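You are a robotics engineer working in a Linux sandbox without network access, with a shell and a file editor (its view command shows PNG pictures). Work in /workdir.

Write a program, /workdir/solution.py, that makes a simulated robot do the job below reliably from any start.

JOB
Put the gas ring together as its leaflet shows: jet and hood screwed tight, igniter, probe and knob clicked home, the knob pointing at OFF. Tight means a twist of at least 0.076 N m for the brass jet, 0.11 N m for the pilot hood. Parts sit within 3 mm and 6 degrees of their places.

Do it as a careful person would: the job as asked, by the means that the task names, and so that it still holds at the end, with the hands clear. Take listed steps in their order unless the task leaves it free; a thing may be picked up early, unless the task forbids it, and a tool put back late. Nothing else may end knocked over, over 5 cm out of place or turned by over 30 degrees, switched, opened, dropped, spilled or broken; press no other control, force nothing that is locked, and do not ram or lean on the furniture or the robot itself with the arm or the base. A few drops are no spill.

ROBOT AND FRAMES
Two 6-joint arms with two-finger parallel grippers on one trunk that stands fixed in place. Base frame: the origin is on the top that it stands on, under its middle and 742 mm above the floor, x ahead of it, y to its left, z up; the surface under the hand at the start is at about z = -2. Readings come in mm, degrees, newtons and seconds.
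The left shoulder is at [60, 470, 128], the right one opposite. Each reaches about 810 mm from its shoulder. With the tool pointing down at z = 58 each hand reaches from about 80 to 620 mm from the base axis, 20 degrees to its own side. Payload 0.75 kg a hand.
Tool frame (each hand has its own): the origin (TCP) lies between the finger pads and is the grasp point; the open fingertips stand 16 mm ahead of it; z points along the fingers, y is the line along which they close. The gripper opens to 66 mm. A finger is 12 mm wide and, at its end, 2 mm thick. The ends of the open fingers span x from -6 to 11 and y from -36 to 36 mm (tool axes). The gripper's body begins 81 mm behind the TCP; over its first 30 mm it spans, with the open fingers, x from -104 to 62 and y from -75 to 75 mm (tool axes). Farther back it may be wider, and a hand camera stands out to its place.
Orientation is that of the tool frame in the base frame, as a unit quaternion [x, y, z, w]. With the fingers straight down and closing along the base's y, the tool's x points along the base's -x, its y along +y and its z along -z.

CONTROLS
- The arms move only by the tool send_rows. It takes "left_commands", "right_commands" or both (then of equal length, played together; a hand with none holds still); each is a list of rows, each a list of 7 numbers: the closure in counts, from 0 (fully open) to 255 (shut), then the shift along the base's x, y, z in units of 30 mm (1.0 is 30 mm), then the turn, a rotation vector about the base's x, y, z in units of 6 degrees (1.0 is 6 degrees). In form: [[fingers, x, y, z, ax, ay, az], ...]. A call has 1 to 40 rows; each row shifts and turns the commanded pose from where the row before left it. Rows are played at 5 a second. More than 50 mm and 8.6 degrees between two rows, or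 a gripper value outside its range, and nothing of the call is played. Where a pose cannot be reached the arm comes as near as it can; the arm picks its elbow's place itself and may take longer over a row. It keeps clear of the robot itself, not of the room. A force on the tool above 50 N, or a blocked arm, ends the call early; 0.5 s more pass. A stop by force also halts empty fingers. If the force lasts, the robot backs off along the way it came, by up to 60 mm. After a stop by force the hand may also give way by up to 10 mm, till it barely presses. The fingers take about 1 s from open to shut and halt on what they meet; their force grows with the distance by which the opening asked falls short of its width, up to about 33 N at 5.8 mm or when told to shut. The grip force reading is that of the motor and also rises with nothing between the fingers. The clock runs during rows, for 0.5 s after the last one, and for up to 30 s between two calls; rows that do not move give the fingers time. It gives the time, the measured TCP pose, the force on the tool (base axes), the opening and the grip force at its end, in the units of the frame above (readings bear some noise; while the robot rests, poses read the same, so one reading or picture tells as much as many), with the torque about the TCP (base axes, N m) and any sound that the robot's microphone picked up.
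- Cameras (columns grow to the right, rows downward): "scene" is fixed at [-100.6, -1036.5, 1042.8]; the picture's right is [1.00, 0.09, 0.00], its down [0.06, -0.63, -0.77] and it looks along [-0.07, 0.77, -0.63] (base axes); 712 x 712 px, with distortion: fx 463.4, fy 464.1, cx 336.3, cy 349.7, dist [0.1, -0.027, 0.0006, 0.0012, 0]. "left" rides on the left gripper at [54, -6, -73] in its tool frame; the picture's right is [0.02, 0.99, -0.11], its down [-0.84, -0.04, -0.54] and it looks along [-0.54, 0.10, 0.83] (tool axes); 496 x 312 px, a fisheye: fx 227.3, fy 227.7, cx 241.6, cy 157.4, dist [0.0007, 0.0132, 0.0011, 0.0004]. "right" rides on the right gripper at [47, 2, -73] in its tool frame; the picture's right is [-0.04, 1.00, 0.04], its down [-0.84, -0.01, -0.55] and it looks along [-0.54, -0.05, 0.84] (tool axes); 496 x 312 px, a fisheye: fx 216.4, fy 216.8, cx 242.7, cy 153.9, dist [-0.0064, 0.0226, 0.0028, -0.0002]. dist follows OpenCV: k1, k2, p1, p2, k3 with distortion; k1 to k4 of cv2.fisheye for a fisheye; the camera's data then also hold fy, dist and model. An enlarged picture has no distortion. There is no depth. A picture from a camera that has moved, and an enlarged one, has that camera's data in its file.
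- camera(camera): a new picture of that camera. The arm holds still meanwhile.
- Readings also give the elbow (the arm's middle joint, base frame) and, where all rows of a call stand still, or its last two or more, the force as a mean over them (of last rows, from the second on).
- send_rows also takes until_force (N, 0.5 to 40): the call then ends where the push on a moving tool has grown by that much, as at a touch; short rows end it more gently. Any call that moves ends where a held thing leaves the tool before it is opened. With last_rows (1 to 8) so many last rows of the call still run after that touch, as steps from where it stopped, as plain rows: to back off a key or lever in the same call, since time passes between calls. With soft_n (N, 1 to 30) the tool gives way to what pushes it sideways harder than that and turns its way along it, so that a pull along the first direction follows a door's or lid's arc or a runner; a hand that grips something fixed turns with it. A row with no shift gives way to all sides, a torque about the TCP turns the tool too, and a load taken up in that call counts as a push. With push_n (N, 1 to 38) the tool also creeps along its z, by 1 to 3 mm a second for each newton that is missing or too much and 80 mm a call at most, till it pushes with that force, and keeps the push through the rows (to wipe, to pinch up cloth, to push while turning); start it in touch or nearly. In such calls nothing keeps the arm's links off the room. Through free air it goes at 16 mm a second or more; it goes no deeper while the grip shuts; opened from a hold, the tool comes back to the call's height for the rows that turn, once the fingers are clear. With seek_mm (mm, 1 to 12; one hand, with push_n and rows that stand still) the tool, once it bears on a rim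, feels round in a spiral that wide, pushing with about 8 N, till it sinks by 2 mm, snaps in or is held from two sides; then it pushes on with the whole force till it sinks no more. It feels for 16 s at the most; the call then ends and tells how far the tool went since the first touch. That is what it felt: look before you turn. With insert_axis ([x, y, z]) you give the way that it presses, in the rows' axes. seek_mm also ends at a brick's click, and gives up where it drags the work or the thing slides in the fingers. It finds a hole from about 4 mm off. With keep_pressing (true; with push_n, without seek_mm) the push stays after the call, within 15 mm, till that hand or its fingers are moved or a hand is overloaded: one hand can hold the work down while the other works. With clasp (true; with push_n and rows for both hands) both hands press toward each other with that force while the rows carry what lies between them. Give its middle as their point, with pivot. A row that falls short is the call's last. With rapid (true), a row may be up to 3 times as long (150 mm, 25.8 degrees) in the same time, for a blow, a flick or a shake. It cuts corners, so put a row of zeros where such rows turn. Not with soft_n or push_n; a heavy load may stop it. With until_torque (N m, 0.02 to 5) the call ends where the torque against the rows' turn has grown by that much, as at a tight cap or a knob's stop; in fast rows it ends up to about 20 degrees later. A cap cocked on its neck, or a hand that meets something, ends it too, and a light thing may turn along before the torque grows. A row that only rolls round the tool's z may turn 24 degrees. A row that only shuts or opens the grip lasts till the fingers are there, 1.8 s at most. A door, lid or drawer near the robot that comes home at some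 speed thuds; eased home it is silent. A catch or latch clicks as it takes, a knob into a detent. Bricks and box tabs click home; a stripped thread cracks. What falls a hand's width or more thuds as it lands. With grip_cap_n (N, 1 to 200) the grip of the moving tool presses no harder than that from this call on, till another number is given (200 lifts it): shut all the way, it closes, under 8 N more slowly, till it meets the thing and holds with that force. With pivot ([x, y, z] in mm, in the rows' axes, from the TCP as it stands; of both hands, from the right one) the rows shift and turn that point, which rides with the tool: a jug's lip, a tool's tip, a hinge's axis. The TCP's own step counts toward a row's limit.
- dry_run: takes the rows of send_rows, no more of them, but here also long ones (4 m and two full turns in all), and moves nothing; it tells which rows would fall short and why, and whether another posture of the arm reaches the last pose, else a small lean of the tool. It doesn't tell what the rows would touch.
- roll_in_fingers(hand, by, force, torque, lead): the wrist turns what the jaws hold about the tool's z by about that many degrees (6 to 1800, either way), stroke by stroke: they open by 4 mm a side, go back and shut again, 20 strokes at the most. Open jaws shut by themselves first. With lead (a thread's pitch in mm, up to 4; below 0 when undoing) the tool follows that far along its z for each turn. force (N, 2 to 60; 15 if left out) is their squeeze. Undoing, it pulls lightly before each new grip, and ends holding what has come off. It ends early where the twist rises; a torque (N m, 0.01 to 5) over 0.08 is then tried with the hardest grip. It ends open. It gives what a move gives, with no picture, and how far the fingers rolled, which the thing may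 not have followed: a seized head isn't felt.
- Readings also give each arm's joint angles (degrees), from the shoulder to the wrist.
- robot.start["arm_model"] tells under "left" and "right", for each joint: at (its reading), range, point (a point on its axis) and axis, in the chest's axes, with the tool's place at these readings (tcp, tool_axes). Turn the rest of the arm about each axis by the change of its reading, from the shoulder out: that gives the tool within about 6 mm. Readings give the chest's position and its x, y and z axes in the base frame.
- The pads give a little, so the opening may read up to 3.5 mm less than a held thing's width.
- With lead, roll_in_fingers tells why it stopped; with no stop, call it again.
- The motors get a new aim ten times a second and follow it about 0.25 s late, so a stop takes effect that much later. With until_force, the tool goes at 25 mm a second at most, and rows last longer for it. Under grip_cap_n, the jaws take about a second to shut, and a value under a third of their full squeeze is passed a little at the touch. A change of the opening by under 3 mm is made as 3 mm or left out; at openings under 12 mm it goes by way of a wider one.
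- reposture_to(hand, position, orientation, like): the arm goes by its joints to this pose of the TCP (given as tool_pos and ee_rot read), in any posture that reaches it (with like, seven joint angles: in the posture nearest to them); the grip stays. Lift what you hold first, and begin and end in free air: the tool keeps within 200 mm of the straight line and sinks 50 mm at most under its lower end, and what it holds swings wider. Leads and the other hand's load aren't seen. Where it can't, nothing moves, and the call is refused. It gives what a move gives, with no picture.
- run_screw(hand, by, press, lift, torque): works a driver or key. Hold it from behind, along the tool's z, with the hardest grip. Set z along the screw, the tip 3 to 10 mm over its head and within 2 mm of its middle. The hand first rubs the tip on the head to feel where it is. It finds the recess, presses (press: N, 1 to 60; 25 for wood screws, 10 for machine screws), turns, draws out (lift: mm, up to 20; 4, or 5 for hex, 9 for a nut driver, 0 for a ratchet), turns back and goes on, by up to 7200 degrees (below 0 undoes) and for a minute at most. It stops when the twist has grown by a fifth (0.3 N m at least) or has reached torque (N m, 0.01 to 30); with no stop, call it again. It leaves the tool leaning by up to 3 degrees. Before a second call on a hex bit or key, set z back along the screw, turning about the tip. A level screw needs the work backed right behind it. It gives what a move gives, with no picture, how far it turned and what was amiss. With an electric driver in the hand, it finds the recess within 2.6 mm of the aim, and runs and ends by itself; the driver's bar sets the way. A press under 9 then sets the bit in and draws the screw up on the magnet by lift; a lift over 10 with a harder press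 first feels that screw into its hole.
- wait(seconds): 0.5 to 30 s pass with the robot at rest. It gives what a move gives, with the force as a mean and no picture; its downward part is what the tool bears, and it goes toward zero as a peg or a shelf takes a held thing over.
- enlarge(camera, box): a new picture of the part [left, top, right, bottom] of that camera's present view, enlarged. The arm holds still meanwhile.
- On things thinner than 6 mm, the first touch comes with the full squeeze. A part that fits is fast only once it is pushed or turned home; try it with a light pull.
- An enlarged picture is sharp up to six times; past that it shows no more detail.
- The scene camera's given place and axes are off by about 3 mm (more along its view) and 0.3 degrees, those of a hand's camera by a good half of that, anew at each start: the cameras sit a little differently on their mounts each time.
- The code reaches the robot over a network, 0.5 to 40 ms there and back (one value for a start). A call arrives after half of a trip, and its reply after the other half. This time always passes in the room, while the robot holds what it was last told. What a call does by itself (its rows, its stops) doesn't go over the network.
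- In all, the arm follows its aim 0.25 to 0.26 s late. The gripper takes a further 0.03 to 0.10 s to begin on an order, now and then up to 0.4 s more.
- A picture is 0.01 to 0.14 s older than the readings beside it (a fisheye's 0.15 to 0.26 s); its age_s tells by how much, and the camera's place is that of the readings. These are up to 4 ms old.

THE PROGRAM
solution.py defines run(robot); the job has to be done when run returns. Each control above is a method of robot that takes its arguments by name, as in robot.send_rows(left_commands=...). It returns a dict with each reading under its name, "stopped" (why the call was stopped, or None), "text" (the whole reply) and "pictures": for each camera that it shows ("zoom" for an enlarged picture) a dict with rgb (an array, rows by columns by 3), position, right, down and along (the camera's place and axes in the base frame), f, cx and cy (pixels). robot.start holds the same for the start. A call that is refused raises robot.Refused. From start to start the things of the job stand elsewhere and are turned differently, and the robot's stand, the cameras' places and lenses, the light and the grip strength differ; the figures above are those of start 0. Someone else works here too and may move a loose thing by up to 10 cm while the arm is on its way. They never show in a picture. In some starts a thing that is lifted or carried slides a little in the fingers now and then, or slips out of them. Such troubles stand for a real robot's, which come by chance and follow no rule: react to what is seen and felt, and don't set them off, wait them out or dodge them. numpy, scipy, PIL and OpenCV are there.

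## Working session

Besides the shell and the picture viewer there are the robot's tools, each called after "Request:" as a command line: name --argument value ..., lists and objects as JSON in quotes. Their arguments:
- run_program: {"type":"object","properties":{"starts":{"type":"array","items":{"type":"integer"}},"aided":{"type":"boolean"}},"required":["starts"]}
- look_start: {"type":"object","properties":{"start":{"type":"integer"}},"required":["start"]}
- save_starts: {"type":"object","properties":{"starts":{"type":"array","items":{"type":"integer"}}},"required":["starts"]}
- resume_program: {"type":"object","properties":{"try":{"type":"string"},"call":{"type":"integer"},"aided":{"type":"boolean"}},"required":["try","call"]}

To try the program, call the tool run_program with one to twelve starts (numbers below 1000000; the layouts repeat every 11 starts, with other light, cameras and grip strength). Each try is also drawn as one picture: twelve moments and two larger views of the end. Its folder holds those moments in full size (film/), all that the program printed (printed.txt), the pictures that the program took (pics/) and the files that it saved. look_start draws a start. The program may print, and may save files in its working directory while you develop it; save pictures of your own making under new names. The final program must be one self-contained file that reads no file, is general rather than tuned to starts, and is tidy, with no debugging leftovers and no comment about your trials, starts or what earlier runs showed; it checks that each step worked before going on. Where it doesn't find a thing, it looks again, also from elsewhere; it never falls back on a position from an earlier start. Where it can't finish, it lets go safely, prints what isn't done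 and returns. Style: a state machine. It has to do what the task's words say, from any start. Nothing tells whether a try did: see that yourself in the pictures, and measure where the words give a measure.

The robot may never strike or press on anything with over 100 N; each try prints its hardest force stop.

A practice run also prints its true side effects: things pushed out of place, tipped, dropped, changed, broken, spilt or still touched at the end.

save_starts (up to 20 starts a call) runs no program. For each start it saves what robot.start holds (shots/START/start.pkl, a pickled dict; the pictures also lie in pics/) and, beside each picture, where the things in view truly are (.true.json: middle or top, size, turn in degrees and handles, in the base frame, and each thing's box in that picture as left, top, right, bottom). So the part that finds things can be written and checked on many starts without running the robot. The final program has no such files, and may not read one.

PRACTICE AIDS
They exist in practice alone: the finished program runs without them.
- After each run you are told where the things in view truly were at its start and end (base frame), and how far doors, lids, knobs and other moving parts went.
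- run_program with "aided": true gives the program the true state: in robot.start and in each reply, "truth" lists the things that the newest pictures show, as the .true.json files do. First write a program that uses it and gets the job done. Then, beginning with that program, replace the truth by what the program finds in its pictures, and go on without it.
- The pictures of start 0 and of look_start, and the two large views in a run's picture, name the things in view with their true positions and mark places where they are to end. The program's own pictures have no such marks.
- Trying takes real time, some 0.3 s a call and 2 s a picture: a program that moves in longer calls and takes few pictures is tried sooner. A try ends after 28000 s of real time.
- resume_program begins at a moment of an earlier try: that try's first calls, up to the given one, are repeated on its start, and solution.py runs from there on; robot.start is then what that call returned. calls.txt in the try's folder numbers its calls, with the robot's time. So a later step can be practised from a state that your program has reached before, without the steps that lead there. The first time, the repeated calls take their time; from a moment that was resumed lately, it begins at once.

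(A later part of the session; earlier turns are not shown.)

```bash
cd /workdir; cat src/f_scene.py src/g_route.py
```

```text
# --------------------------------------------------------------- the scene

# A step of the leaflet: the part, the part that carries it, and its seat on that one.
Step = namedtuple("Step", "name base seat")
STEPS = [
    Step("jet", "body", shift(z=DECK + 14.78)),
    Step("igniter", "body", shift(-BUSH, -BUSH, DECK + 7.6)),
    Step("probe", "body", shift(BUSH, -BUSH, DECK + 7.6)),
    Step("collar", "body", shift(z=DECK + 5.7)),
    Step("dish", "body", shift(z=DECK)),
    Step("cross", "collar", shift(z=31.4)),
    *[Step("head", "cross", shift(*peg)) for peg in circle(PEG, 16.74, 4)],
    Step("hood", "cross", shift(z=32.6)),
    *[Step("support", "body", socket) for socket in SOCKETS],
    Step("knob", "body", shift(*SPINDLE, DECK + 3.64) @ rz(90)),
]
Misfit = namedtuple("Misfit", "aside high tilt_deg turn_deg")
LARGEST_FIRST = ("dish", "cross", "collar", "support", "knob", "probe", "igniter", "head", "hood", "jet")
RACKED = {"support": BOARD, "igniter": 8.8, "probe": 8.8}  # how high their feet stand in the rack
FOUND = 0.45  # the least score of a part that counts as seen
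SURE = 0.57  # a part with a lower score gets a closer look


def post(centre, radius, height):
    return np.vstack([circle(radius, 0, 16, centre), circle(radius, height, 16, centre)])


# The robot's own camera mast, shoulders and foot plates.
FIXTURES = Shape(post((0, 0), 24, 900), post((0, 0), 46, 40),
                 *[post((60, y), 72, 170) for y in (-470, 470)],
                 *[box((-200, 165), (y - 108, y + 108), (0, 24)) for y in (-470, 470)])


def grounds_at(height):
    """The colours round a part that lies that high: table, rack or body, dish."""
    return [colour for colour, lowest in ((TABLE, -np.inf), (CREAM, 4), (grey(-3, 0), DECK + 4)) if height > lowest]


class Part:
    """A loose part: where it lies, how well it was seen, and which grasps of each arm have failed on it."""

    def __init__(self, kind, pose, score=1.0, tumbled=False, seat=None):
        self.kind, self.pose, self.score = kind, pose, score
        self.tumbled = tumbled  # how it lies is yet to be seen from near
        self.examined = False
        self.seat = seat  # the step in whose seat it has been left
        self.fast = False  # screwed tight or clicked home
        self.penalties = np.zeros((2, len(kind.grasps)))

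    @property
    def middle(self):
        return apply(self.pose, [self.kind.shape.middle])[0]

    @property
    def bottom(self):
        return apply(self.pose, self.kind.shape.corners)[:, 2].min()


class Scene:
    """The body, the parts that are mounted on it, the loose parts and a chart of all else."""

    def __init__(self):
        self.body = None
        self.mounted = {}  # index of a step: pose of its part on the part that carries it
        self.loose = []
        self.strays = {}  # by name, the last part that got lost and may have tumbled
        self.ruled_out = []  # places where a close look showed no such part
        self.holders = []  # the solids in which the rack holds its parts
        self.chart = Terrain.uncharted()
        self.set_scale(1.0)

    def set_scale(self, scale):
        self.scale, self.kinds, self.body_shape = scale, make_kinds(scale), body_shape().scaled(scale)
        self.rebuild()

    def rebuild(self):
        self.assembly = self.body_shape.scaled(1)
        for shape, pose in map(self.piece, self.mounted):
            self.assembly.join(shape, inv(self.body) @ pose)

    @property
    def table(self):
        return self.body[2, 3]

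    @property
    def centre(self):
        return apply(self.body, [self.body_shape.middle])[0]

    @property
    def todo(self):
        return [i for i in range(len(STEPS)) if i not in self.mounted]

    def base_of(self, i):
        """The step whose part carries that of step i; None stands for the body."""
        return next((k for k in self.mounted if STEPS[k].name == STEPS[i].base), None)

    def piece(self, i):
        """The shape and pose of a mounted part or of the body."""
        if i is None:
            return self.body_shape, self.body
        return self.kinds[STEPS[i].name].shape, self.piece(self.base_of(i))[1] @ self.mounted[i]

    def group(self, i):
        """A mounted part with what it carries, or the body alone: its shape and pose, and the other pieces."""
        carried = [k for k in self.mounted if i is not None and self.base_of(k) == i]
        shape, pose = self.piece(i)
        shape = shape.scaled(1)
        for other, T in map(self.piece, carried):
            shape.join(other, inv(pose) @ T)
        return shape, pose, [self.piece(k) for k in self.mounted if k != i and k not in carried]

    def put(self, i, pose):
        """Note where a mounted part or the body is; what it carries goes along."""
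        if i is None:
            for part in self.loose:
                if part.seat is not None:
                    part.pose = level(pose) @ inv(self.body) @ part.pose
            self.body = level(pose)
        else:
            self.mounted[i] = inv(self.piece(self.base_of(i))[1]) @ level(pose)
            self.rebuild()

    def unmount(self, i):
        """Count a mounted part as loose again, and give it."""
        part = Part(self.kinds[STEPS[i].name], self.piece(i)[1], seat=i)
        self.loose.append(part)
        del self.mounted[i]
        self.rebuild()
        return part

    def seat_of(self, i):
        seat = STEPS[i].seat.copy()
        seat[:3, 3] *= self.scale
        return self.piece(self.base_of(i))[1] @ seat

    def misfit(self, i, pose):
        """How a pose differs from the seat of step i."""
        kind = self.kinds[STEPS[i].name]
        error = log(inv(kind.nearest(self.seat_of(i), pose)) @ pose)
        return Misfit(norm(error[:2]), error[2], norm(error[3:5]) / DEG, 0.0 if kind.round else error[5] / DEG)

    def sight_seat(self, i, pictures):
        """How well some pictures, each set right by the body, show a part in the seat of step i: (score, pose)."""
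        kind, seat = self.kinds[STEPS[i].name], self.seat_of(i)
        pieces = [self.piece(k) for k in [None, *self.mounted] if k != i]
        corners, fits = apply(seat, kind.shape.corners), []
        for picture in best_pictures([picture for picture in pictures if picture.detail(corners) > 1.5], corners, 3):
            start = picture.search(self.assembly, [self.body], 8)[0][1]
            body = picture.fit(self.assembly, self.body, spread(self.body, (8, 8, 0.3), (0.05, 0.05, 0.4)), start, (), 9)
            if body.score > 0.42:
                error = body.pose @ inv(self.body)
                screens = [(shape, error @ pose) for shape, pose in pieces]
                fit = picture.match(kind, [error @ seat], 4, (0.8, 0.8, 2), (2, 2, 2), screens=screens)
                fits.append(fit._replace(pose=inv(error) @ fit.pose))
        if fits: print("   sight", i, np.array([fit.score for fit in fits]), [fit.samples for fit in fits], err(seat, consensus(seat, fits)[1]))  #DBG
        return consensus(seat, fits)

    def parts(self, name):
        return [part for part in self.loose if part.kind.name == name]

    def lacking(self, name):
        return sum(STEPS[i].name == name for i in self.todo) - len(self.parts(name))

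    @property
    def incomplete(self):
        return any(self.lacking(name) > 0 for name in self.kinds)

    def screens(self, without=None):
        parts = [(part.kind.shape, part.pose) for part in self.loose if part is not without]
        return [(self.assembly, self.body), (Shape(*self.holders), WORLD), *parts]

    def hulls(self, without=None):
        return [apply(pose, hull) for shape, pose in self.screens(without) for hull in shape.hulls]

    def terrain(self, without=None):
        if self.body is None:
            return Terrain(self.chart, FIXTURES.hulls)
        ground = self.table if without is None else without.bottom
        floor = min(self.table, ground)
        return Terrain(self.chart + floor, [hull + floor * UP for hull in FIXTURES.hulls] + self.hulls(without), ground)

    def vacant(self, part):
        """Whether nothing else is known to be at a part's place."""
        core = apply(part.pose, part.kind.core)
        overlap = 0.6 if part.tumbled and part.kind.name == "support" else 0.25
        if self.strays and self.chart[tuple(Terrain.cells(part.middle))] > core[:, 2].max() - self.table + 28:
            return False
        return (all(norm(part.middle - place) > 15 for place in self.ruled_out)
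                and all(shape.holds(apply(inv(T), core), 1).mean() < overlap for shape, T in self.screens() + [(FIXTURES, WORLD)]))

    def sightings(self, name, pictures, patches, height, tumbled):
        """What may be lacking parts of one name at one height, upright or tumbled."""
        kind, wanted = self.kinds[name], self.lacking(name)
        return [Part(kind, pose, score, tumbled) for rest in kind.rests[:None if tumbled else 1] if wanted > 0
                for score, pose in detect(kind, pictures, patches + height * self.scale * UP, kind.attitudes(rest),
                                          grounds_at(height), 0.65 if tumbled else 0.3, self.screens(), 10 + 6 * wanted)]

    def buried(self, points):
        """Which points lie in the table or in the body's box."""
        local, case = apply(inv(self.body), points), self.body_shape.hulls[-1]
        return (local[..., 2] < -4) | ((local > case.min(0) + (4, 4, -4)) & (local < case.max(0) - 4)).all(-1)

    def fallen_supports(self, pictures, point, reach):
        """What may be a support that has fallen near a point; that seldom lies flat, but stands on edge or leans."""
        kind, terrain = self.kinds["support"], Terrain(self.chart, FIXTURES.hulls)
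        places = np.mgrid[-60:700:6, -620:620:6, 4:130:6].reshape(3, -1).T + (0, self.centre[1], self.table)
        places = places[places[:, 2] < self.terrain().heights(places, 4) + 60]
        free = terrain.heights(places, 3) < 2 * BOARD
        for place in self.ruled_out:
            free &= norm((places - place)[:, :2], axis=1) > 45
        gaps = norm((places - point)[:, :2], axis=1)
        known = [hull for hull in self.hulls() if np.ptp(hull[:, 0]) < 180]  # all but the body's bright box
        places = places[gaps < np.where(free, reach, gaps.min() + 20)]
        return [Part(kind, pose, score, True) for score, pose in hunt(kind, pictures, places, known + FIXTURES.hulls, self.buried)]

    def admit(self, parts, least):
        for part in sorted(parts, key=SCORE, reverse=True):
            if part.score > least and self.lacking(part.kind.name) > 0 and (part.seat is not None or self.vacant(part)):
                print("   found", part.kind.name, round(part.score, 2), part.middle, part.pose[2, :3], part.tumbled)  #DBG
                self.loose.append(part)
                stray = self.strays.get(part.kind.name)
                if stray and norm(stray.middle - part.middle) < 10:
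                    part.penalties = stray.penalties

    def take_stock(self, pictures):
        """Look for the parts that are not accounted for: in their seats, as they usually stand, and then in any way."""
        patches = box(range(-36, 700, 48), self.centre[1] + np.arange(-624, 625, 48), (self.table,))
        bare = [all(p.share(TABLE, patch + 1.6 * PATCH) > 0.985 for p in best_pictures(pictures, patch + PATCH[::35], 2))
                for patch in patches]
        patches = patches[~np.array(bare)]
        for i in self.todo:
            if STEPS[i].name in self.strays and self.lacking(STEPS[i].name) > 0:
                score, pose = self.sight_seat(i, pictures)
                self.admit([Part(self.kinds[STEPS[i].name], pose, score, seat=i)], SURE)
        for name in LARGEST_FIRST:
            if name not in self.strays:
                self.admit(self.sightings(name, pictures, patches, RACKED.get(name, 0), False), FOUND)
            elif name == "support":  # it may have dropped back into the rack
                self.admit(self.sightings(name, pictures, patches, BOARD, False), SURE + 0.03)
        on_body = patches[self.body_shape.holds(apply(inv(self.body), patches), 24)]
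        levels = (patches, 0), (patches, BOARD), (on_body, DECK), (on_body, DECK + 7)
        for name in LARGEST_FIRST:
            if name == "support" and self.lacking(name) > 0:
                wide = [picture for picture in pictures if picture.f < 1.5 * min(other.f for other in pictures)]
                area = (self.strays[name].middle, 170 + 90 * len(self.ruled_out)) if name in self.strays else (self.centre, np.inf)
                self.admit(self.fallen_supports(wide, *area), 0.5)
            else:
                self.admit([part for level in levels for part in self.sightings(name, pictures, *level, True)], 0.33)

    def review(self, pictures):
        """Forget the loose parts that the pictures show not to be at their places."""
        for part in [part for part in self.loose if part.seat is None and not part.tumbled]:
            views = best_pictures(pictures, apply(part.pose, part.kind.shape.corners), 3)
            scores, _ = confirm(part.kind, part.pose, views, grounds_at(part.bottom - self.table),
                                0.65 if part.examined else 0.3, self.screens(part))
            print("   review", part.kind.name, round(part.score, 2), np.array(scores)) if scores else 0  #DBG
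            if len(scores) > 1:
                part.score = np.mean(sorted(scores)[-2:])
            if part.score < FOUND - 0.1 * part.examined:
                self.loose.remove(part)

    def settle(self, part, pictures):
        """Find from near pictures how a tumbled part lies, or that it is not there."""
        kind, place = part.kind, part.middle
        self.loose.remove(part)
        screens, options = self.screens(), []
        if pictures and kind.name == "support":
            for guess in self.fallen_supports(pictures, place, 80)[:5]:
                fits = [picture.match(kind, [guess.pose], 4, [1.5] * 3, [1.5] * 3, shift(*place), screens) for picture in pictures]
                options.append(consensus(guess.pose, fits))
        elif pictures:
            options.append(settle(kind, part.pose, pictures, screens))
        part.tumbled = False
        for part.score, part.pose in sorted(options, key=lambda option: -option[0]):
            print("   settled", part.kind.name, round(part.score, 2), part.middle, part.pose[2, :3], round(part.bottom - self.table, 1))  #DBG
            coloured = any(picture.share(kind.colour, apply(part.pose, kind.core)) > 0.2 for picture in pictures)
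            self.admit([part], SURE if kind.name == "support" else FOUND if coloured else np.inf)
            if part in self.loose:
                return
        self.ruled_out.append(place)

    def draw_chart(self, pictures):
        """Place the rack by the parts that stand in it, and chart all that has no model."""
        racked = [part for part in self.loose if part.kind.name in RACKED and part.pose[2, 2] > 0.95]
        if len(racked) >= len(self.holders):
            self.holders = [apply(level(part.pose), box((-11, 11), (-9, 9), (0, part.kind.depth))) for part in racked]
        self.chart = Terrain.carve(pictures, self.table, self.hulls(), self.holders)
# ------------------------------------------------------------------ routes

TWISTS = {"jet": 0.076, "hood": 0.11}  # N m
CLICKS = ("igniter", "probe", "knob")
RELAY = 5.0  # the cost of putting a part down for a new grasp

# One pick and place: the arm, its grasp (index and pose on the part), where the
# part goes, the step whose seat that is (None on the table), and whether it stays there.
Move = namedtuple("Move", "cost side style intent target seat final")
# A place to leave a part: its pose, the seat if it is one, the cost, and how the part moves once it is let go.
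Stop = namedtuple("Stop", "pose seat fee fall", defaults=[WORLD])
TIP_OVER = shift(z=6.6) @ ry(-57)  # a support that is stood on the table falls onto the tip of its arm


def square(kind, grasps):
    """Whether grasps are near enough to the part's axis for fastening it."""
    limit = 3.5 if kind.name in TWISTS else 22 if kind.name in CLICKS else 180
    return angle_deg(grasps[..., :3, 2], -UP) <= limit


class Router:
    """Finds how a part can get to a seat, by way of stops where one grasp does not do."""

    def __init__(self, scene, arms, part):
        self.scene, self.arms, self.part, self.kind = scene, arms, part, part.kind
        self.terrain = scene.terrain(part)

    def holds(self, pose, wound=False):
        """For each arm and grasp: the cost of holding the part at a pose, and the best of its symmetric turns.

        With wound, that is one which leaves the wrist a long clockwise stroke.
        """
        kind = self.kind
        tools = pose @ kind.turns[:, None] @ kind.grasps
        costs = np.array([hold_costs(arm, tools, kind.opening, kind.hover, self.terrain) for arm in self.arms])
        rolls = np.array([arm.joints(tools)[..., 5] for arm in self.arms])
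        return costs.min(1) + kind.costs / 2, (costs + wound * rolls).argmin(1)

    def free_spots(self):
        """Places on the table with room: two that both arms reach well, and one near the part."""
        heights = self.terrain.maps[0].reshape(Terrain.SIZE)
        bare = heights < self.scene.table + 3
        spots = box(range(120, 520, 10), self.scene.centre[1] + np.arange(-400, 401, 10), [max(self.scene.table, heights.min())])
        room = cv2.distanceTransform(bare.astype(np.uint8), cv2.DIST_L2, 5)[tuple(Terrain.cells(spots).T)] * Terrain.CELL
        room -= max(self.kind.opening / 2, norm(self.kind.shape.corners[:, :2], axis=1).max())
        reaches = np.array([norm(spots[:, :2] - arm.shoulder[:2], axis=1) for arm in self.arms])
        shared = np.maximum(reaches.max(0) - 530, 0) / 3
        near = norm(spots - self.part.middle, axis=1) / 20 + abs(reaches.min(0) - 380) / 10
        mast = np.maximum(120 + 2 * self.kind.shape.radius - norm(spots[:, :2], axis=1), 0) / 2
        found = []
        for burden in mast + (shared, shared, near):
            k = np.where(room > 10, np.minimum(room, 40) - burden, -np.inf).argmax()
            found += [spots[k]] * bool(room[k] > 10)
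            room[norm(spots - spots[k], axis=1) < 60] = 0
        return found

    def stops(self, step):
        """Where the part can be left for a new grasp."""
        scene, kind = self.scene, self.kind
        seats = [i for i in scene.todo if STEPS[i].name == kind.name and (i == step or kind.name == "support")]
        stops = [Stop(scene.seat_of(i), i, RELAY) for i in seats]
        ways = [Stop(ry(-6), None, RELAY + 10, TIP_OVER)] if kind.name == "support" else [Stop(WORLD, None, RELAY + 1)]
        if self.part.pose[2, 2] < 0.7:
            ways += [Stop(rest, None, RELAY + 3) for rest in kind.rests if abs(rest[2, 2]) < 0.5]
            ways.append(Stop(shift(z=-self.part.bottom) @ self.part.pose, None, RELAY + 25))  # as it is, though it may fall over
        for spot, way in itertools.product(self.free_spots(), ways):
            headings = rz(range(0, 360, 90)) if kind.name == "knob" and way.pose is WORLD else kind.attitudes(way.pose, 45)
            stops += [way._replace(pose=shift(*spot) @ heading) for heading in headings]
        return stops

    def hardest_seat(self):
        """Of like seats, the one to fill first, so that the others can serve as stops."""
        take = self.holds(self.part.pose)[0]
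        seats = {i: self.scene.seat_of(i) for i in self.scene.todo if STEPS[i].name == self.kind.name}
        return max(seats, key=lambda i: ((take + self.holds(seats[i])[0]).min(), norm(seats[i][:3, 3] - self.part.middle)))

    def next_move(self, step, held=None, set_down=False):
        """The first move of the cheapest route.  held is the move whose grasp is already taken, if any."""
        kind, seat = self.kind, self.scene.seat_of(step)
        take, turns = self.holds(self.part.pose, self.part.seat == step and kind.name in TWISTS)
        take = take + self.part.penalties[:len(take)]
        if held:
            take[:] = np.inf
            take[held.side, held.style] = 0
        finish = np.where(square(kind, kind.grasps), self.holds(seat)[0], np.inf)
        options = [] if set_down else [(take + finish, seat, step, True)]
        if set_down or (take + finish).min() > RELAY + 2:
            stops = self.stops(step)
            leave = np.array([self.holds(stop.pose)[0] for stop in stops])
            retake = np.array([costs if stop.fall is WORLD else self.holds(stop.pose @ stop.fall)[0] for stop, costs in zip(stops, leave)])
            fees = np.array([stop.fee for stop in stops])
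            ends = finish
            for _ in range(3):
                onward = leave + (fees + np.minimum((retake + ends).min((1, 2)), 99 if set_down else np.inf))[:, None, None]
                ends = np.minimum(finish, onward.min(0))
            options += [(take + costs, stop.pose, stop.seat, False) for costs, stop in zip(onward, stops)
                        if stop.seat is None or not set_down]
        best = min(options, key=lambda option: option[0].min(), default=None)
        if best is None or np.isinf(best[0].min()):
            return None
        side, style = np.unravel_index(best[0].argmin(), take.shape)
        intent = held.intent if held else kind.turns[turns[side, style]] @ kind.grasps[style]
        return Move(best[0].min(), side, style, intent, *best[1:])
```

```bash
cd /workdir; sed -n 1,340p src/h_job.py
```

```text
# ----------------------------------------------------------------- the job

# Where a hand stands for the survey (distance from its shoulder, heading toward the middle, outward tilt):
# on its inner and on its outer side, and from how far beside the body these are needed.
SURVEY = [([(190, -12, -4), (190, 32, -4), (190, 75, 0), (350, 72, 8), (510, 62, 12), (510, 42, 12),
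            (350, 45, 8), (450, 22, 8), (340, 12, 8), (430, -10, 8)], 520),
          ([(350, -45, 8), (510, -38, 12), (510, -62, 12), (350, -72, 8), (190, -65, 0)], 370)]
PROBES = [(0, 0), (0, 0), (1.4, 0), (-1.4, 0), (0, 1.4), (0, -1.4)]  # where to aim in the tries at a seat
MARGIN = 1.5  # of the twist that is felt over the one that is asked for
MAX_MOVES = 16  # for one step
MAX_SURVEYS = 3  # for one step
MAX_LOOKS = 5  # at what may be a lost part, between two surveys
MAX_REPAIRS = 6
MAX_TROUBLES = 30


class Job:
    """The state machine.  Each state is a method that returns the next state.

    First survey > calibrate > take_stock > examine.  Then, for each step of the leaflet,
    plan > approach > take > lift > carry > seat > fasten > release > check, and at last inspect > finish.
    Where one grasp does not do, carry leads to set_down, and release back to plan.
    A part that is not where it should be leads to search, any other Trouble to recover.
    """

    def __init__(self, robot):
        self.robot = robot
        self.arms = [Arm(robot, "left"), Arm(robot, "right")]
        self.arm = self.arms[0]  # the one at work
        self.parked = {arm for arm in self.arms if abs(arm.q[0]) < 5 * DEG}
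        self.scene = Scene()
        self.glimpse = None  # the body's rough pose
        self.pictures = []  # of the table, since it last changed
        self.surveyed = False  # whether those show all of it
        self.step = self.part = self.move = None
        self.grasp = None  # the tool's pose on the part while that is held
        self.twists = []  # read while screwing
        self.snaps_before = 0  # when the held part was taken
        self.repairs = 0  # how often a mounted part has been taken back into the work
        self.counts = Counter()  # of what has been tried in this step

    def run(self):
        state, troubles = self.survey, 0
        state = self.first_state(state)  #DBG
        while state:
            try:
                self.trace(state)  #DBG
                state = state()
            except (Trouble, self.robot.Refused) as trouble:
                print(f"{state.__name__}: {trouble}")
                troubles += 1
                state = self.recover if troubles < MAX_TROUBLES else self.finish

    def count(self, what):
        self.counts[what] += 1
        return self.counts[what]

    def blame_grasp(self, weight=1):
        """Make the present grasp dearer, the more so the more often it has failed, and by half as much those from its side."""
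        ways, penalties, style = self.part.kind.grasps[:, :3, 2], self.part.penalties[self.move.side], self.move.style
        rise = (2.5 * weight + penalties[style]) / 2
        penalties[angle_deg(ways, ways[style]) < 5] += rise
        penalties[style] += rise

    # ---- listening

    @property
    def snaps(self):
        return sum(arm.snaps for arm in self.arms)

    def clicked(self):
        """Whether the held part has been heard to snap in."""
        return self.part.kind.name in CLICKS and self.snaps > self.snaps_before

    def suspects(self):
        """The parts that were clicked home, if one of them has been heard to pop out since."""
        steps = sorted(i for i in self.scene.mounted if STEPS[i].name in CLICKS)
        return steps if self.snaps < len(steps) and self.repairs < MAX_REPAIRS else []

    # ---- moving

    def park(self, arm):
        if arm not in self.parked:
            home = shift(290, np.copysign(490, arm.shoulder[1]), 230) @ DOWN
            arm.follow(find_path(arm, home, self.scene.terrain(), np.zeros((0, 3))))
            self.parked.add(arm)

    def travel(self, arm, goal, slack=20):
        for other in set(self.arms) - {arm}:
            self.park(other)
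        self.parked.discard(arm)
        self.arm = arm
        if self.grasp is None:
            arm.follow(find_path(arm, goal, self.scene.terrain(), np.zeros((0, 3))))
        else:
            load = apply(inv(arm.tool) @ shift(z=-self.allowance) @ self.held_pose, self.part.kind.skin)
            arm.follow(find_path(arm, goal, self.scene.terrain(self.part), load))
        if norm((arm.tool - goal)[:3, 3]) > 8:
            arm.glide(goal, 25)
        if norm((arm.tool - goal)[:3, 3]) > slack:
            raise Trouble(f"the {arm.side} hand did not get to its place")

    def back_out(self):
        """Draw the open fingers back from a part."""
        arm = self.arm
        arm.creep(arm.tool @ shift(z=-STAND_OFF), -arm.tool[:3, 2], PAD, (10, 12))

    # ---- looking

    @property
    def held_pose(self):
        return self.arm.tool @ inv(self.grasp)

    @property
    def leeway(self):
        """How far the held part may slide down without leaving the fingers."""
        top = apply(self.held_pose, self.part.kind.shape.corners)[:, 2].max()
        return np.clip(top + 6 - apply(self.arm.tool, [PAD])[0, 2], 6, 38)

    @property
    def allowance(self):
        """The extra height at which a long part is carried, in case it slides."""
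        return 0.7 * self.leeway * (self.part.kind.name in RACKED)

    def look_from(self, arm, tools, ball=None):
        """Pictures from these tool poses: the panorama, and then the ball (point, radius) if one is given."""
        pictures = []
        arm.set_jaws(66)
        for T in tools:
            self.travel(arm, T, np.inf)
            pictures += arm.panorama() + ([arm.picture(*ball)] if ball else [])
        return pictures

    def look_round(self, point, radius):
        """Near pictures of a place from three sides."""
        terrain = self.scene.terrain()
        for distances, over in (((170, 220), 12), ((280, 340), 12)) if radius < 100 else (((260, 300), 22), ((300, 400), 16)):
            tools, arm = max(((viewpoints(arm, point, distances, terrain, over), arm) for arm in self.arms), key=lambda item: len(item[0]))
            if len(tools) > 8:
                break
        rays = (tools @ arm.mount)[:, :3, 3] - point
        rays /= norm(rays, axis=1, keepdims=True)
        merits = -0.05 * norm(arm.joints(tools) - arm.q, axis=1)
        chosen, gaps = [], rays[:, 2] * 2
        for _ in range(min(3, len(tools))):
            chosen.append((gaps + merits).argmax())
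            gaps = norm(rays[:, None] - rays[chosen], axis=2).prod(1) ** (1 / len(chosen))
        return self.look_from(arm, tools[chosen], (point, radius))

    def see_seat(self, i):
        """Measure the body, and then the piece that carries a seat, from where the hand is."""
        scene = self.scene
        screens = [(self.part.kind.shape, self.part.pose if self.grasp is None else self.held_pose)]
        picture = self.arm.picture(scene.seat_of(i)[:3, 3], 85)
        for reach, turns in ((8, [0]), (45, range(-16, 17, 2))):
            start = picture.search(scene.assembly, scene.body @ rz(turns), reach, screens)[0][1]
            prior = scene.body if len(turns) == 1 else shift(z=scene.table - start[2, 3]) @ start
            fit = picture.fit(scene.assembly, prior, spread(prior, (reach, reach, 0.3), (0.05, 0.05, reach / 20)), start, screens, 9)
            print("   body", round(fit.score, 2), err(scene.body, fit.pose))  #DBG
            if fit.score > 0.42:
                break
        else:
            raise Trouble("the body is not where it was")
        scene.put(None, fit.pose)
        base = scene.base_of(i)
        shape, pose, others = scene.group(base)
        play = spread(pose, (1.2, 1.2, 0.1), (0.05, 0.05, 0.2 if base is None else 3))
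        fit = max((picture.fit(shape, pose, play, start, screens + others, 9)
                   for start in pose @ rz([0] if base is None else [0, -3, 3, -6, 6])), key=SCORE)
        print("   base", round(fit.score, 2), err(pose, fit.pose))  #DBG
        if fit.score > 0.4:
            scene.put(base, fit.pose)

    def see_held(self):
        """Measure how the part sits in the fingers; it may have slid or swung."""
        arm, kind = self.arm, self.part.kind
        picture = arm.picture(apply(self.held_pose, [kind.shape.middle])[0], kind.shape.radius + 14)
        pads = picture.tool @ shift(*PAD)
        angles = np.arange(0, 36 if kind.name in RACKED else 24, 130 / kind.shape.radius)
        guesses = [swing @ shift(z=-slide) @ picture.tool @ inv(self.grasp)
                   for slide in np.arange(0, self.leeway, 4) for swing in pads @ ry(np.r_[angles, -angles[1:]]) @ inv(pads)]
        degrees = (4, 4, 2) if kind.name == "dish" else (0.6, 2.5, 2 if kind.name == "knob" or kind.round else 0.6)
        sockets = self.scene.screens(self.part) if kind.name == "support" else ()
        fit = picture.match(kind, guesses, 8, (2, 0.7, 1), degrees, pads, sockets)
        print("   held", round(fit.score, 2), round(arm.width, 1), err(inv(fit.pose) @ pads, self.grasp @ shift(*PAD)))  #DBG
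        if fit.score > 0.35:
            self.grasp = inv(fit.pose) @ picture.tool
        return fit.score > 0.35

    def holding(self):
        """Whether the part is in the fingers, by their opening and, for a thin one, by sight."""
        width = self.part.kind.widths[self.move.style]
        if width < 6:
            return self.arm.width < width + 3 and self.see_held()
        return -4.5 < self.arm.width - width < 2

    def socket_follows(self, before, after):
        """Whether two pictures show that what is round the held part's foot has gone along with the hand."""
        kind = self.part.kind
        stout = Shape(*[(hull[:, None] + box(*[(-2, 2)] * 3)).reshape(-1, 3) for hull in kind.shape.hulls])
        first, last = (picture.tool @ inv(self.grasp) for picture in (before, after))
        rim = apply(first, box(np.arange(-20, 20, 0.7), np.arange(-16, 16, 0.7), (kind.depth,)))
        scores = []
        for moved, play in ((rim, 3), (apply(last @ inv(first), rim), 2)):
            seen = before.shows(rim, [(stout, first)]) & after.shows(moved, [(stout, last)])
            scores.append(before.likeness(rim[seen], after, moved[seen], play))
        print("   socket", np.array(scores), self.arm.force)  #DBG
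        return scores[1] > scores[0] + 0.08

    def see_part(self, reach):
        """Measure the part where it lies; tells whether it was seen."""
        part, kind = self.part, self.part.kind
        picture = self.arm.picture(part.middle, kind.shape.radius + reach)
        flat = part.seat is None and part.bottom < self.scene.table + 4 and kind.name not in RACKED
        middle = shift(*part.middle)
        turns = [0, -5, 5, -10, 10] if len(kind.attitudes(part.pose)) > 1 else [0]
        play = reach if part.seat is None else 0.8
        fit = picture.match(kind, middle @ rz(turns) @ inv(middle) @ part.pose, reach, (play, play, 1.2 if flat else 2),
                            (0.4, 0.4, 6) if flat else (2.5, 2.5, 6), screens=self.scene.screens(part))
        colour = picture.share(kind.colour, apply(fit.pose, kind.core))
        print("   part", round(fit.score, 2), round(colour, 2), err(part.pose, fit.pose))  #DBG
        if fit.score > (0.4 if colour > 0.2 else 0.52):
            part.pose, part.score = fit.pose, fit.score
        return part.pose is fit.pose

    # ---- states: finding things

    def survey(self):
        """Take pictures of the table till the body is found, and then of all that lies round it."""
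        aside = (0, -9, 5)[(self.count("surveys") - 1) % 3]
        for arm, (stations, span) in itertools.product(self.arms, SURVEY):
            tools = [shift(*arm.shoulder[:2]) @ rz(-np.sign(arm.shoulder[1]) * (heading + aside))
                     @ shift(radius - 4 * abs(aside), 0, 265) @ ry(-tilt) @ DOWN for radius, heading, tilt in stations]
            tools = [T for T in tools if self.glimpse is None or abs((T - self.glimpse)[1, 3]) < span]
            self.pictures += self.look_from(arm, tools)
            if tools:
                arm.table_tint = table_tint([picture for picture in self.pictures if picture.arm is arm])
            if self.glimpse is None:
                found = find_body(body_shape(), self.pictures[::4])
                self.glimpse = shift(z=-found.pose[2, 3]) @ level(found.pose) if found.score > 0.6 else None
        if self.glimpse is None:
            raise Trouble("the gas ring's body is not in sight")
        self.surveyed = True
        return self.calibrate if self.scene.body is None else self.take_stock

    def calibrate(self):
        """Look at the body from many postures to learn each arm's errors and the gas ring's size."""
        shape, pictures = body_shape(), []
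        middle = apply(self.glimpse, [shape.middle])[0]
        arms = [arm for arm in self.arms if any(picture.arm is arm for picture in self.pictures)]
        for arm in arms:
            tools = viewpoints(arm, middle, (200, 260), self.scene.terrain())
            if len(tools) < 40:
                tools = viewpoints(arm, middle, (220, 280, 340, 400), self.scene.terrain())
            for T in varied(arm, tools, 8):
                self.travel(arm, T, np.inf)
                pictures.append(arm.picture(middle, 160))
        body = max(self.glimpse @ rz([0, 90, 180, 270]), key=lambda T: sum(locate(p, shape, T, 70).score for p in pictures[:3]))
        sightings = [(picture, locate(picture, shape, body, 70)) for picture in pictures]
        body, scale, error = calibrate(arms, sightings, body)
        print("   calibrated", np.array([scale, error]), np.array([fit.score for _, fit in sightings]))  #DBG
        for _ in range(2):
            sightings = [(picture, resight(picture, shape, body, scale)) for picture in pictures]
            body, scale, error = calibrate(arms, sightings, body)
        print("   calibrated", np.array([scale, error]), np.array([fit.score for _, fit in sightings]), log(body))  #DBG
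        if error > 1.5:
            raise Trouble("the pictures of the body do not agree")
        self.pictures += pictures
        for picture in self.pictures:
            picture.update()
        self.arms, self.scene.body = arms, body
        self.scene.set_scale(scale)
        return self.take_stock

    def take_stock(self):
        """Find the parts in the pictures and, after a survey, chart the rest of the table."""
        self.scene.review(self.pictures)
        self.scene.take_stock(self.pictures)
        if self.surveyed:
            self.scene.draw_chart(self.pictures)
        return self.examine

    def examine(self):
        """Take a close look at each part that is in doubt."""
        scene = self.scene
        part = next((part for part in scene.loose if not part.examined and (part.tumbled or part.score < SURE)), None)
        if part is None:
            return self.survey if scene.incomplete and self.counts["surveys"] < 2 else self.plan
        if part.tumbled and self.count(("looks", self.counts["surveys"])) > MAX_LOOKS:
            scene.loose.remove(part)
            return self.examine
        pictures = self.look_round(part.middle, part.kind.shape.radius + 28)
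        self.pictures += pictures
        if part.tumbled:
            scene.settle(part, pictures[4::5])
        else:
            scene.review(self.pictures)
        part.examined = True
        return self.examine if part in scene.loose else self.take_stock

    def search(self):
        """Look for a part round the place where it was last."""
        scene, part = self.scene, self.part
        self.blame_grasp()
        scene.loose.remove(part)
        scene.strays[part.kind.name] = part
        scene.ruled_out.clear()
        del self.counts["looks", self.counts["surveys"]]
        self.part, self.surveyed = None, False
        self.pictures = self.look_round(part.middle, 75)
        return self.take_stock

    # ---- states: one step of the leaflet

    def plan(self):
        """Choose the next part, its seat, the arm and the grasp."""
        scene = self.scene
        self.pictures = []
        if self.suspects():
            return self.repair
        if not scene.todo:
            return self.finish
        name = STEPS[scene.todo[0]].name
        options = []
        for part in [self.part] if self.part in scene.parts(name) else scene.parts(name):
            router = Router(scene, self.arms, part)
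            step = self.step if self.step in scene.todo else router.hardest_seat()
            move = router.next_move(step) or router.next_move(step, set_down=True)
            options += [(move, part, step)] * (move is not None)
        if not options and self.counts["surveys"] < MAX_SURVEYS:
            return self.survey
        if not options or self.count("moves") > MAX_MOVES:
            print(f"plan: no way is left to get the {name} to its seat")
            return self.finish
        self.move, self.part, self.step = min(options, key=lambda option: option[0].cost)
        print("PLAN", name, self.step, "cost", round(self.move.cost, 1), "LR"[self.move.side], "to", self.move.seat, self.move.final, "lean", round(angle_deg((self.part.pose @ self.move.intent)[:3, 2], -UP)), self.part.pose[:3, 3], self.move.target[:3, 3])  #DBG
        return self.approach

    def approach(self):
        """Bring the open hand before the part and look at it from there."""
```

```bash
cd /workdir; sed -n 340,660p src/h_job.py
```

```text
        """Bring the open hand before the part and look at it from there."""
        arm, part = self.arms[self.move.side], self.part
        planned = part.pose
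        arm.set_jaws(part.kind.opening)
        self.travel(arm, part.pose @ self.move.intent @ shift(z=-STAND_OFF))
        if not self.see_part(20):
            return self.recover if part.seat is not None and self.count("absences") % 2 else self.search
        change = log(inv(planned) @ part.pose)
        if norm(change[:3]) > 10 or norm(change[3:]) > 10 * DEG:
            return self.plan
        arm.glide(part.pose @ self.move.intent @ shift(z=8 - STAND_OFF))
        return self.take if self.see_part(8) else self.search

    def take(self):
        """Go in and grip the part, which may already sit where it is to be fastened."""
        arm, part, move = self.arm, self.part, self.move
        kind, goal = part.kind, part.pose @ move.intent
        left = arm.creep(goal, goal[:3, 2], PAD, (2, 12))
        print("   at part", round(left, 1), err(goal, arm.tool), arm.force)  #DBG
        if left < 3:
            arm.jaws(0)
            self.grasp = move.intent @ exp(log(inv(goal) @ arm.tool) * (1, 0, 1, 0, 1, 0))
        if self.grasp is None or not self.holding():
            bumped = left > 12 and arm.force[2] > TOUCH
            print("take: the hand has met something" if bumped else f"take: the fingers missed the {kind.name}")
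            self.grasp = None
            self.blame_grasp(1 + bumped)
            arm.jaws(kind.opening)
            self.back_out()
            if bumped and self.counts["surveys"] < MAX_SURVEYS:
                return self.survey
            return self.plan if left >= 3 or self.count("misses") % 2 else self.search
        self.snaps_before = self.snaps
        self.see_held()
        if part.fast or part.seat == move.seat and move.final and kind.proud and self.count("pushes") % (3 if kind.name in CLICKS else 9):
            return self.fasten
        return self.lift

    def lift(self):
        """Draw the part up.  A standing support goes slowly, as it may jam in its socket and bring the rack along."""
        arm, part, start = self.arm, self.part, self.arm.tool
        depth, foot = part.kind.depth, inv(self.grasp)[:3, 3]
        if part.kind.name == "support" and part.pose[2, 2] > 0.95:
            clear = self.held_pose[2, 3] + depth + 6
            before = arm.picture(apply(self.held_pose, [depth * UP])[0], 35)
            arm.creep(shift(z=depth + 10) @ start, UP, foot, (2, 2.5))
            if self.socket_follows(before, arm.picture(apply(self.held_pose, [depth * UP])[0], 35)):
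                print("lift: the support has jammed in its socket")
                arm.creep(start, -UP, foot, (2, 3.5), 0.3)
                self.blame_grasp()
                return self.release
            self.see_held()
            arm.creep(shift(z=clear - self.held_pose[2, 3]) @ arm.tool, UP, foot, (2, 2.5))
        else:
            arm.creep(shift(z=depth + 6) @ start, UP, PAD, (5, 8))
        part.seat, part.penalties[:] = None, 0
        return self.carry

    def carry(self):
        """Bring the part over the place where it is to go."""
        arm, kind, move = self.arm, self.part.kind, self.move
        targets = move.target @ kind.turns
        costs = hold_costs(arm, targets @ move.intent, kind.opening, kind.hover, self.scene.terrain(self.part))
        rolls = arm.joints(targets @ self.grasp)[:, 5]
        costs = np.minimum(costs, 50) + arm.strain(targets @ self.grasp)
        costs += rolls if move.final and kind.name in TWISTS else 0.1 * abs(rolls - arm.q[5])
        self.move = move._replace(target=targets[costs.argmin()])
        extra = self.allowance
        while extra > 0 and np.isinf(arm.strain(shift(z=kind.hover + extra) @ self.move.target @ self.grasp)):
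            extra = max(extra - 5, 0)
        self.travel(arm, shift(z=kind.hover + extra) @ self.move.target @ self.grasp)
        if not self.holding():
            raise Trouble(f"the {kind.name} has left the fingers")
        if extra:
            self.see_held()
            arm.glide(shift(z=kind.hover) @ self.move.target @ self.grasp)
        return self.set_down if move.seat is None else self.seat

    def set_down(self):
        """Stand the part on the table for a new grasp."""
        arm = self.arm
        self.see_held()
        goal, foot = self.move.target @ self.grasp, inv(self.grasp)[:3, 3]
        arm.glide(shift(z=18) @ goal)
        arm.creep(shift(z=3) @ goal, -UP, foot, (2, 6))
        arm.creep(shift(z=-3) @ goal, -UP, foot, (1.5, 1.5), 0.2, 3.5)
        print("   set", err(self.move.target, self.held_pose), arm.force)  #DBG
        return self.release

    def seat(self):
        """Look, let the part down into its seat, and look again; try anew where it has not gone in."""
        arm, kind, scene, i = self.arm, self.part.kind, self.scene, self.move.seat
        for probe in PROBES:
            if kind.name == "support":  # its foot shows best against the bare deck
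                arm.glide(scene.seat_of(i) @ shift(0, 22, kind.hover) @ self.grasp)
                self.see_held()
                arm.glide(scene.seat_of(i) @ shift(z=kind.hover) @ self.grasp)
            else:
                self.see_held()
            self.see_seat(i)
            goal = kind.nearest(scene.seat_of(i), self.move.target) @ shift(*probe) @ self.grasp
            foot = inv(self.grasp)[:3, 3]
            if np.isinf(arm.strain(goal)) and np.isinf(arm.strain(shift(z=kind.hover) @ goal)):
                break
            far = norm((goal - arm.tool)[:2, 3]) > 14
            arm.glide(shift(z=kind.hover - 3 * (not far)) @ goal)
            if far:
                continue
            arm.creep(shift(z=kind.depth + 1.5) @ goal, -UP, foot, (2, 6))
            arm.centre(goal, foot)
            print("   entry", err(goal @ inv(self.grasp), self.held_pose), arm.force)  #DBG
            beyond = 3 if kind.proud else 0.3
            if not self.suspects():
                slack = beyond + min(kind.entered, kind.proud + 2.5) - 0.7
                arm.lower(shift(z=-beyond) @ goal, foot, slack, kind.catch, kind.wiggle, 1.5 * (kind.name in CLICKS))
            print("   down", err(goal @ inv(self.grasp), self.held_pose), arm.force, self.snaps)  #DBG
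            if not self.holding():
                break
            self.see_held()
            misfit = scene.misfit(i, self.held_pose)
            print("   SEAT", kind.name, np.array(scene.misfit(i, self.held_pose)))  #DBG
            self.part.fast = self.clicked()
            if misfit.high < kind.entered and misfit.aside < 10 and misfit.tilt_deg < 15 or self.part.fast:
                self.part.seat = i
                return self.fasten if self.move.final and square(kind, self.grasp) else self.release
            arm.creep(shift(z=kind.hover) @ goal, UP, foot, (4, 8))
            if self.suspects():
                break
        raise Trouble(f"the {kind.name} did not go into its seat")

    def fasten(self):
        """Screw or push the part home."""
        part, name = self.part, self.part.kind.name
        if name in TWISTS:
            part.fast = self.screw(TWISTS[name])
        if name in CLICKS:
            part.fast = self.click() or part.fast
        if name in ("hood", "knob") and part.fast:
            self.set_true()
        return self.release

    def screw(self, twist):
        """One stroke of the wrist, with a grip that slips before the thread can strip; tells whether the part is tight."""
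        arm, stiff = self.arm, 0
        grip = 19 if self.count("strokes") < 7 else 33
        while arm.q[5] < UPPER_LIMITS[5] - 16 * DEG:
            free = np.median([0.04] * 5 + self.twists)
            arm.roll(4 if stiff else 16, grip)
            self.twists.append(arm.twist)
            stiff = stiff + 1 if arm.twist - free > 0.055 else 0
            if stiff: print("   stiff", round(arm.q[5] / DEG), np.array([free, arm.twist]), grip, np.array(self.scene.misfit(self.step, self.held_pose)), arm.force)  #DBG
            if arm.twist - free > MARGIN * twist:
                for _ in range(2):
                    arm.roll(0.4, grip)
                    self.twists.append(arm.twist)
                print("   tight?", np.array(self.twists[-3:]))  #DBG
                if np.mean(self.twists[-3:]) - free > MARGIN * twist:
                    return True
            grip += 3 * (stiff > 1)
        print("   stroke", np.round(np.array(self.twists[-19:]) * 100).astype(int), np.array(self.scene.misfit(self.step, self.held_pose)), arm.force)  #DBG
        return False

    def click(self):
        """Push and wiggle the part until it is heard to snap in."""
        arm, most = self.arm, 23 if self.part.fast else 38
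        for _ in range(16):
            if self.clicked() or arm.force[2] > most or self.scene.misfit(self.step, self.held_pose).high < -3:
                break
            arm.press(3)
            if not self.clicked():
                arm.wiggle(self.part.kind.wiggle, inv(self.grasp)[:3, 3])
            print("   press", np.array(self.scene.misfit(self.step, self.held_pose)), arm.force, self.snaps)  #DBG
        return self.clicked()

    def skew(self):
        """How the held knob is off OFF, or the cross under the held hood off the body's axes: (degrees, way)."""
        scene = self.scene
        self.see_seat(self.step)
        if self.part.kind.name == "knob":
            self.see_held()
            return scene.misfit(self.step, self.held_pose).turn_deg, np.zeros(2)
        seat = scene.seat_of(self.step)
        return log(inv(scene.body) @ seat)[5] / DEG, (seat - scene.body)[:2, 3]

    def set_true(self):
        """Point the knob at OFF, or bring back the cross, which tightening the hood has moved in its play."""
        arm = self.arm
        arm.unload()
        for _ in range(6):
            error, aside = self.skew()
            print("   skew", round(error, 1), aside, arm.twist, arm.force)  #DBG
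            if abs(error) > 1.2 and abs(arm.q[5] + error * DEG) < UPPER_LIMITS[5] + 4 * DEG:
                arm.roll(error)
            elif norm(aside) > 1 and self.count("nudges") < 4:
                arm.centre(shift(*-aside) @ arm.tool, PAD)
            else:
                break

    def release(self):
        """Take the push off, open the fingers and draw them back."""
        arm, part = self.arm, self.part
        arm.set_jaws(0 if self.holding() else arm.width)
        arm.unload()
        part.pose, self.grasp = self.held_pose, None
        if part.seat is not None and not part.kind.proud:
            part.pose = part.kind.nearest(self.scene.seat_of(part.seat), part.pose)
        arm.jaws(min(part.kind.opening, part.kind.widths[self.move.style] + 14))
        self.back_out()
        if part.kind.name == "support" and part.bottom < self.scene.table + 4:  # it may have fallen over
            return self.search
        return self.check if part.seat == self.step and (part.fast or not part.kind.proud) else self.plan

    def check(self):
        """See that the part sits in its place; only then is the step done."""
        scene, part = self.scene, self.part
        self.see_seat(self.step)
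        part.pose = part.kind.nearest(scene.seat_of(self.step), part.pose)
        if not self.see_part(8) and not part.fast:
            return self.search
        misfit = scene.misfit(self.step, part.pose)
        print("   CHECK", part.kind.name, np.array(misfit), np.array([log(T)[5] / DEG for i, T in scene.mounted.items() if i in (3, 5)]), np.array([(scene.piece(i)[1] - scene.body)[:2, 3] for i in (3, 5) if i in scene.mounted]).ravel())  #DBG
        down = part.fast or misfit.aside < 3 and misfit.high < part.kind.entered and misfit.tilt_deg < 7
        if down and abs(misfit.turn_deg) < (3.5 if part.fast else 6):
            scene.loose.remove(part)
            scene.put(self.step, scene.seat_of(self.step) @ rz(misfit.turn_deg))
            self.counts.clear()
            self.twists.clear()
            if part.kind.name == "support" and (part.score < 0.6 or misfit.high > 3) or not scene.todo:
                return self.inspect
        return self.plan

    def inspect(self):
        """See from three sides that the heads and supports, which only rest in their seats, are all there and down."""
        scene = self.scene
        pictures = self.look_round(scene.body[:3, 3] + 75 * UP, 125)
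        for i in [i for i in scene.mounted if STEPS[i].name in ("head", "support")]:
            score, pose = scene.sight_seat(i, pictures)
            if (score < 0.36 or scene.misfit(i, pose).high > 4) and self.repairs < MAX_REPAIRS:
                print(f"inspect: a {STEPS[i].name} is not in its seat")
                self.repairs += 1
                self.step, self.part = i, scene.unmount(i)
                break
        return self.plan

    # ---- states: trouble and the end

    def repair(self):
        """Take one of the parts that may have popped out back into the work, to be pushed home again."""
        scene, steps = self.scene, self.suspects()
        self.step = steps[self.repairs % len(steps)]
        self.repairs += 1
        self.part = scene.unmount(self.step)
        self.part.fast = True
        return self.plan

    def recover(self):
        """Get clear, find the body again, and go on from what the hand holds."""
        arm, scene = self.arm, self.scene
        if scene.body is None:
            self.glimpse, self.pictures = None, []
            return self.survey if self.counts["surveys"] < MAX_SURVEYS else self.finish
        if self.grasp is not None and self.clicked():
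            self.part.seat, self.part.fast = self.move.seat, True
        if self.grasp is not None and self.part.seat is not None:
            return self.release
        lost = self.grasp is not None and not self.holding()
        if lost:
            self.part.pose, self.part.seat, self.grasp = shift(*arm.tool[:2, 3], scene.table), None, None
        arm.glide(arm.tool_at(raised(arm, arm.tool, max(arm.tool[2, 3], scene.table + 170), REACH)))
        if lost:
            return self.search
        self.find_body_again()
        if self.grasp is None:
            if self.part in scene.loose:
                self.blame_grasp()
            return self.plan
        style, intent = self.part.kind.nearest_grasp(self.grasp)
        self.move = self.move._replace(style=style, intent=intent)
        router = Router(scene, self.arms, self.part)
        again = self.count("recoveries") % (4 if self.part.kind.name == "support" else 2) and not self.suspects()
        move = router.next_move(self.step, self.move) if again else None
        move = move or router.next_move(self.step, self.move, set_down=True)
        self.move = move or self.move
        return self.carry if move else self.finish

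    def find_body_again(self):
        arm, scene = self.arm, self.scene
        for T in varied(arm, viewpoints(arm, scene.centre, (300, 360), Terrain(Terrain.uncharted() + 40, FIXTURES.hulls), 24), 4):
            self.travel(arm, T, np.inf)
            picture = arm.picture(scene.centre, 230)
            if self.grasp is not None:
                picture.blank(self.part.kind.shape, self.held_pose)
            fit = max(locate(picture, scene.assembly, scene.body, 110), find_body(scene.assembly, [picture]), key=SCORE)
            prior = shift(z=scene.table - fit.pose[2, 3]) @ level(fit.pose)
            fit = picture.fit(scene.assembly, prior, spread(prior, (10, 10, 0.3), (0.05, 0.05, 3)), fit.pose)
            print("   body again", round(fit.score, 2), err(scene.body, fit.pose))  #DBG
            if fit.score > 0.5:
                scene.put(None, fit.pose)
                return

    def finish(self):
        """Put down what is still held, take the hands away and say what is left to do."""
        with suppress(Trouble, self.robot.Refused):
            if self.grasp is not None:
                self.arm.creep(shift(z=self.scene.table - self.held_pose[2, 3]) @ self.arm.tool, -UP, PAD, (3, 8))
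        with suppress(Trouble, self.robot.Refused):
            if self.grasp is not None:
                self.release()
        for arm in self.arms:
            with suppress(Trouble, self.robot.Refused):
                self.park(arm)
        left = ", ".join(STEPS[i].name for i in self.scene.todo)
        print(f"Not done: {left}." if left else "The gas ring is assembled.")


def run(robot):
    Job(robot).run()
```

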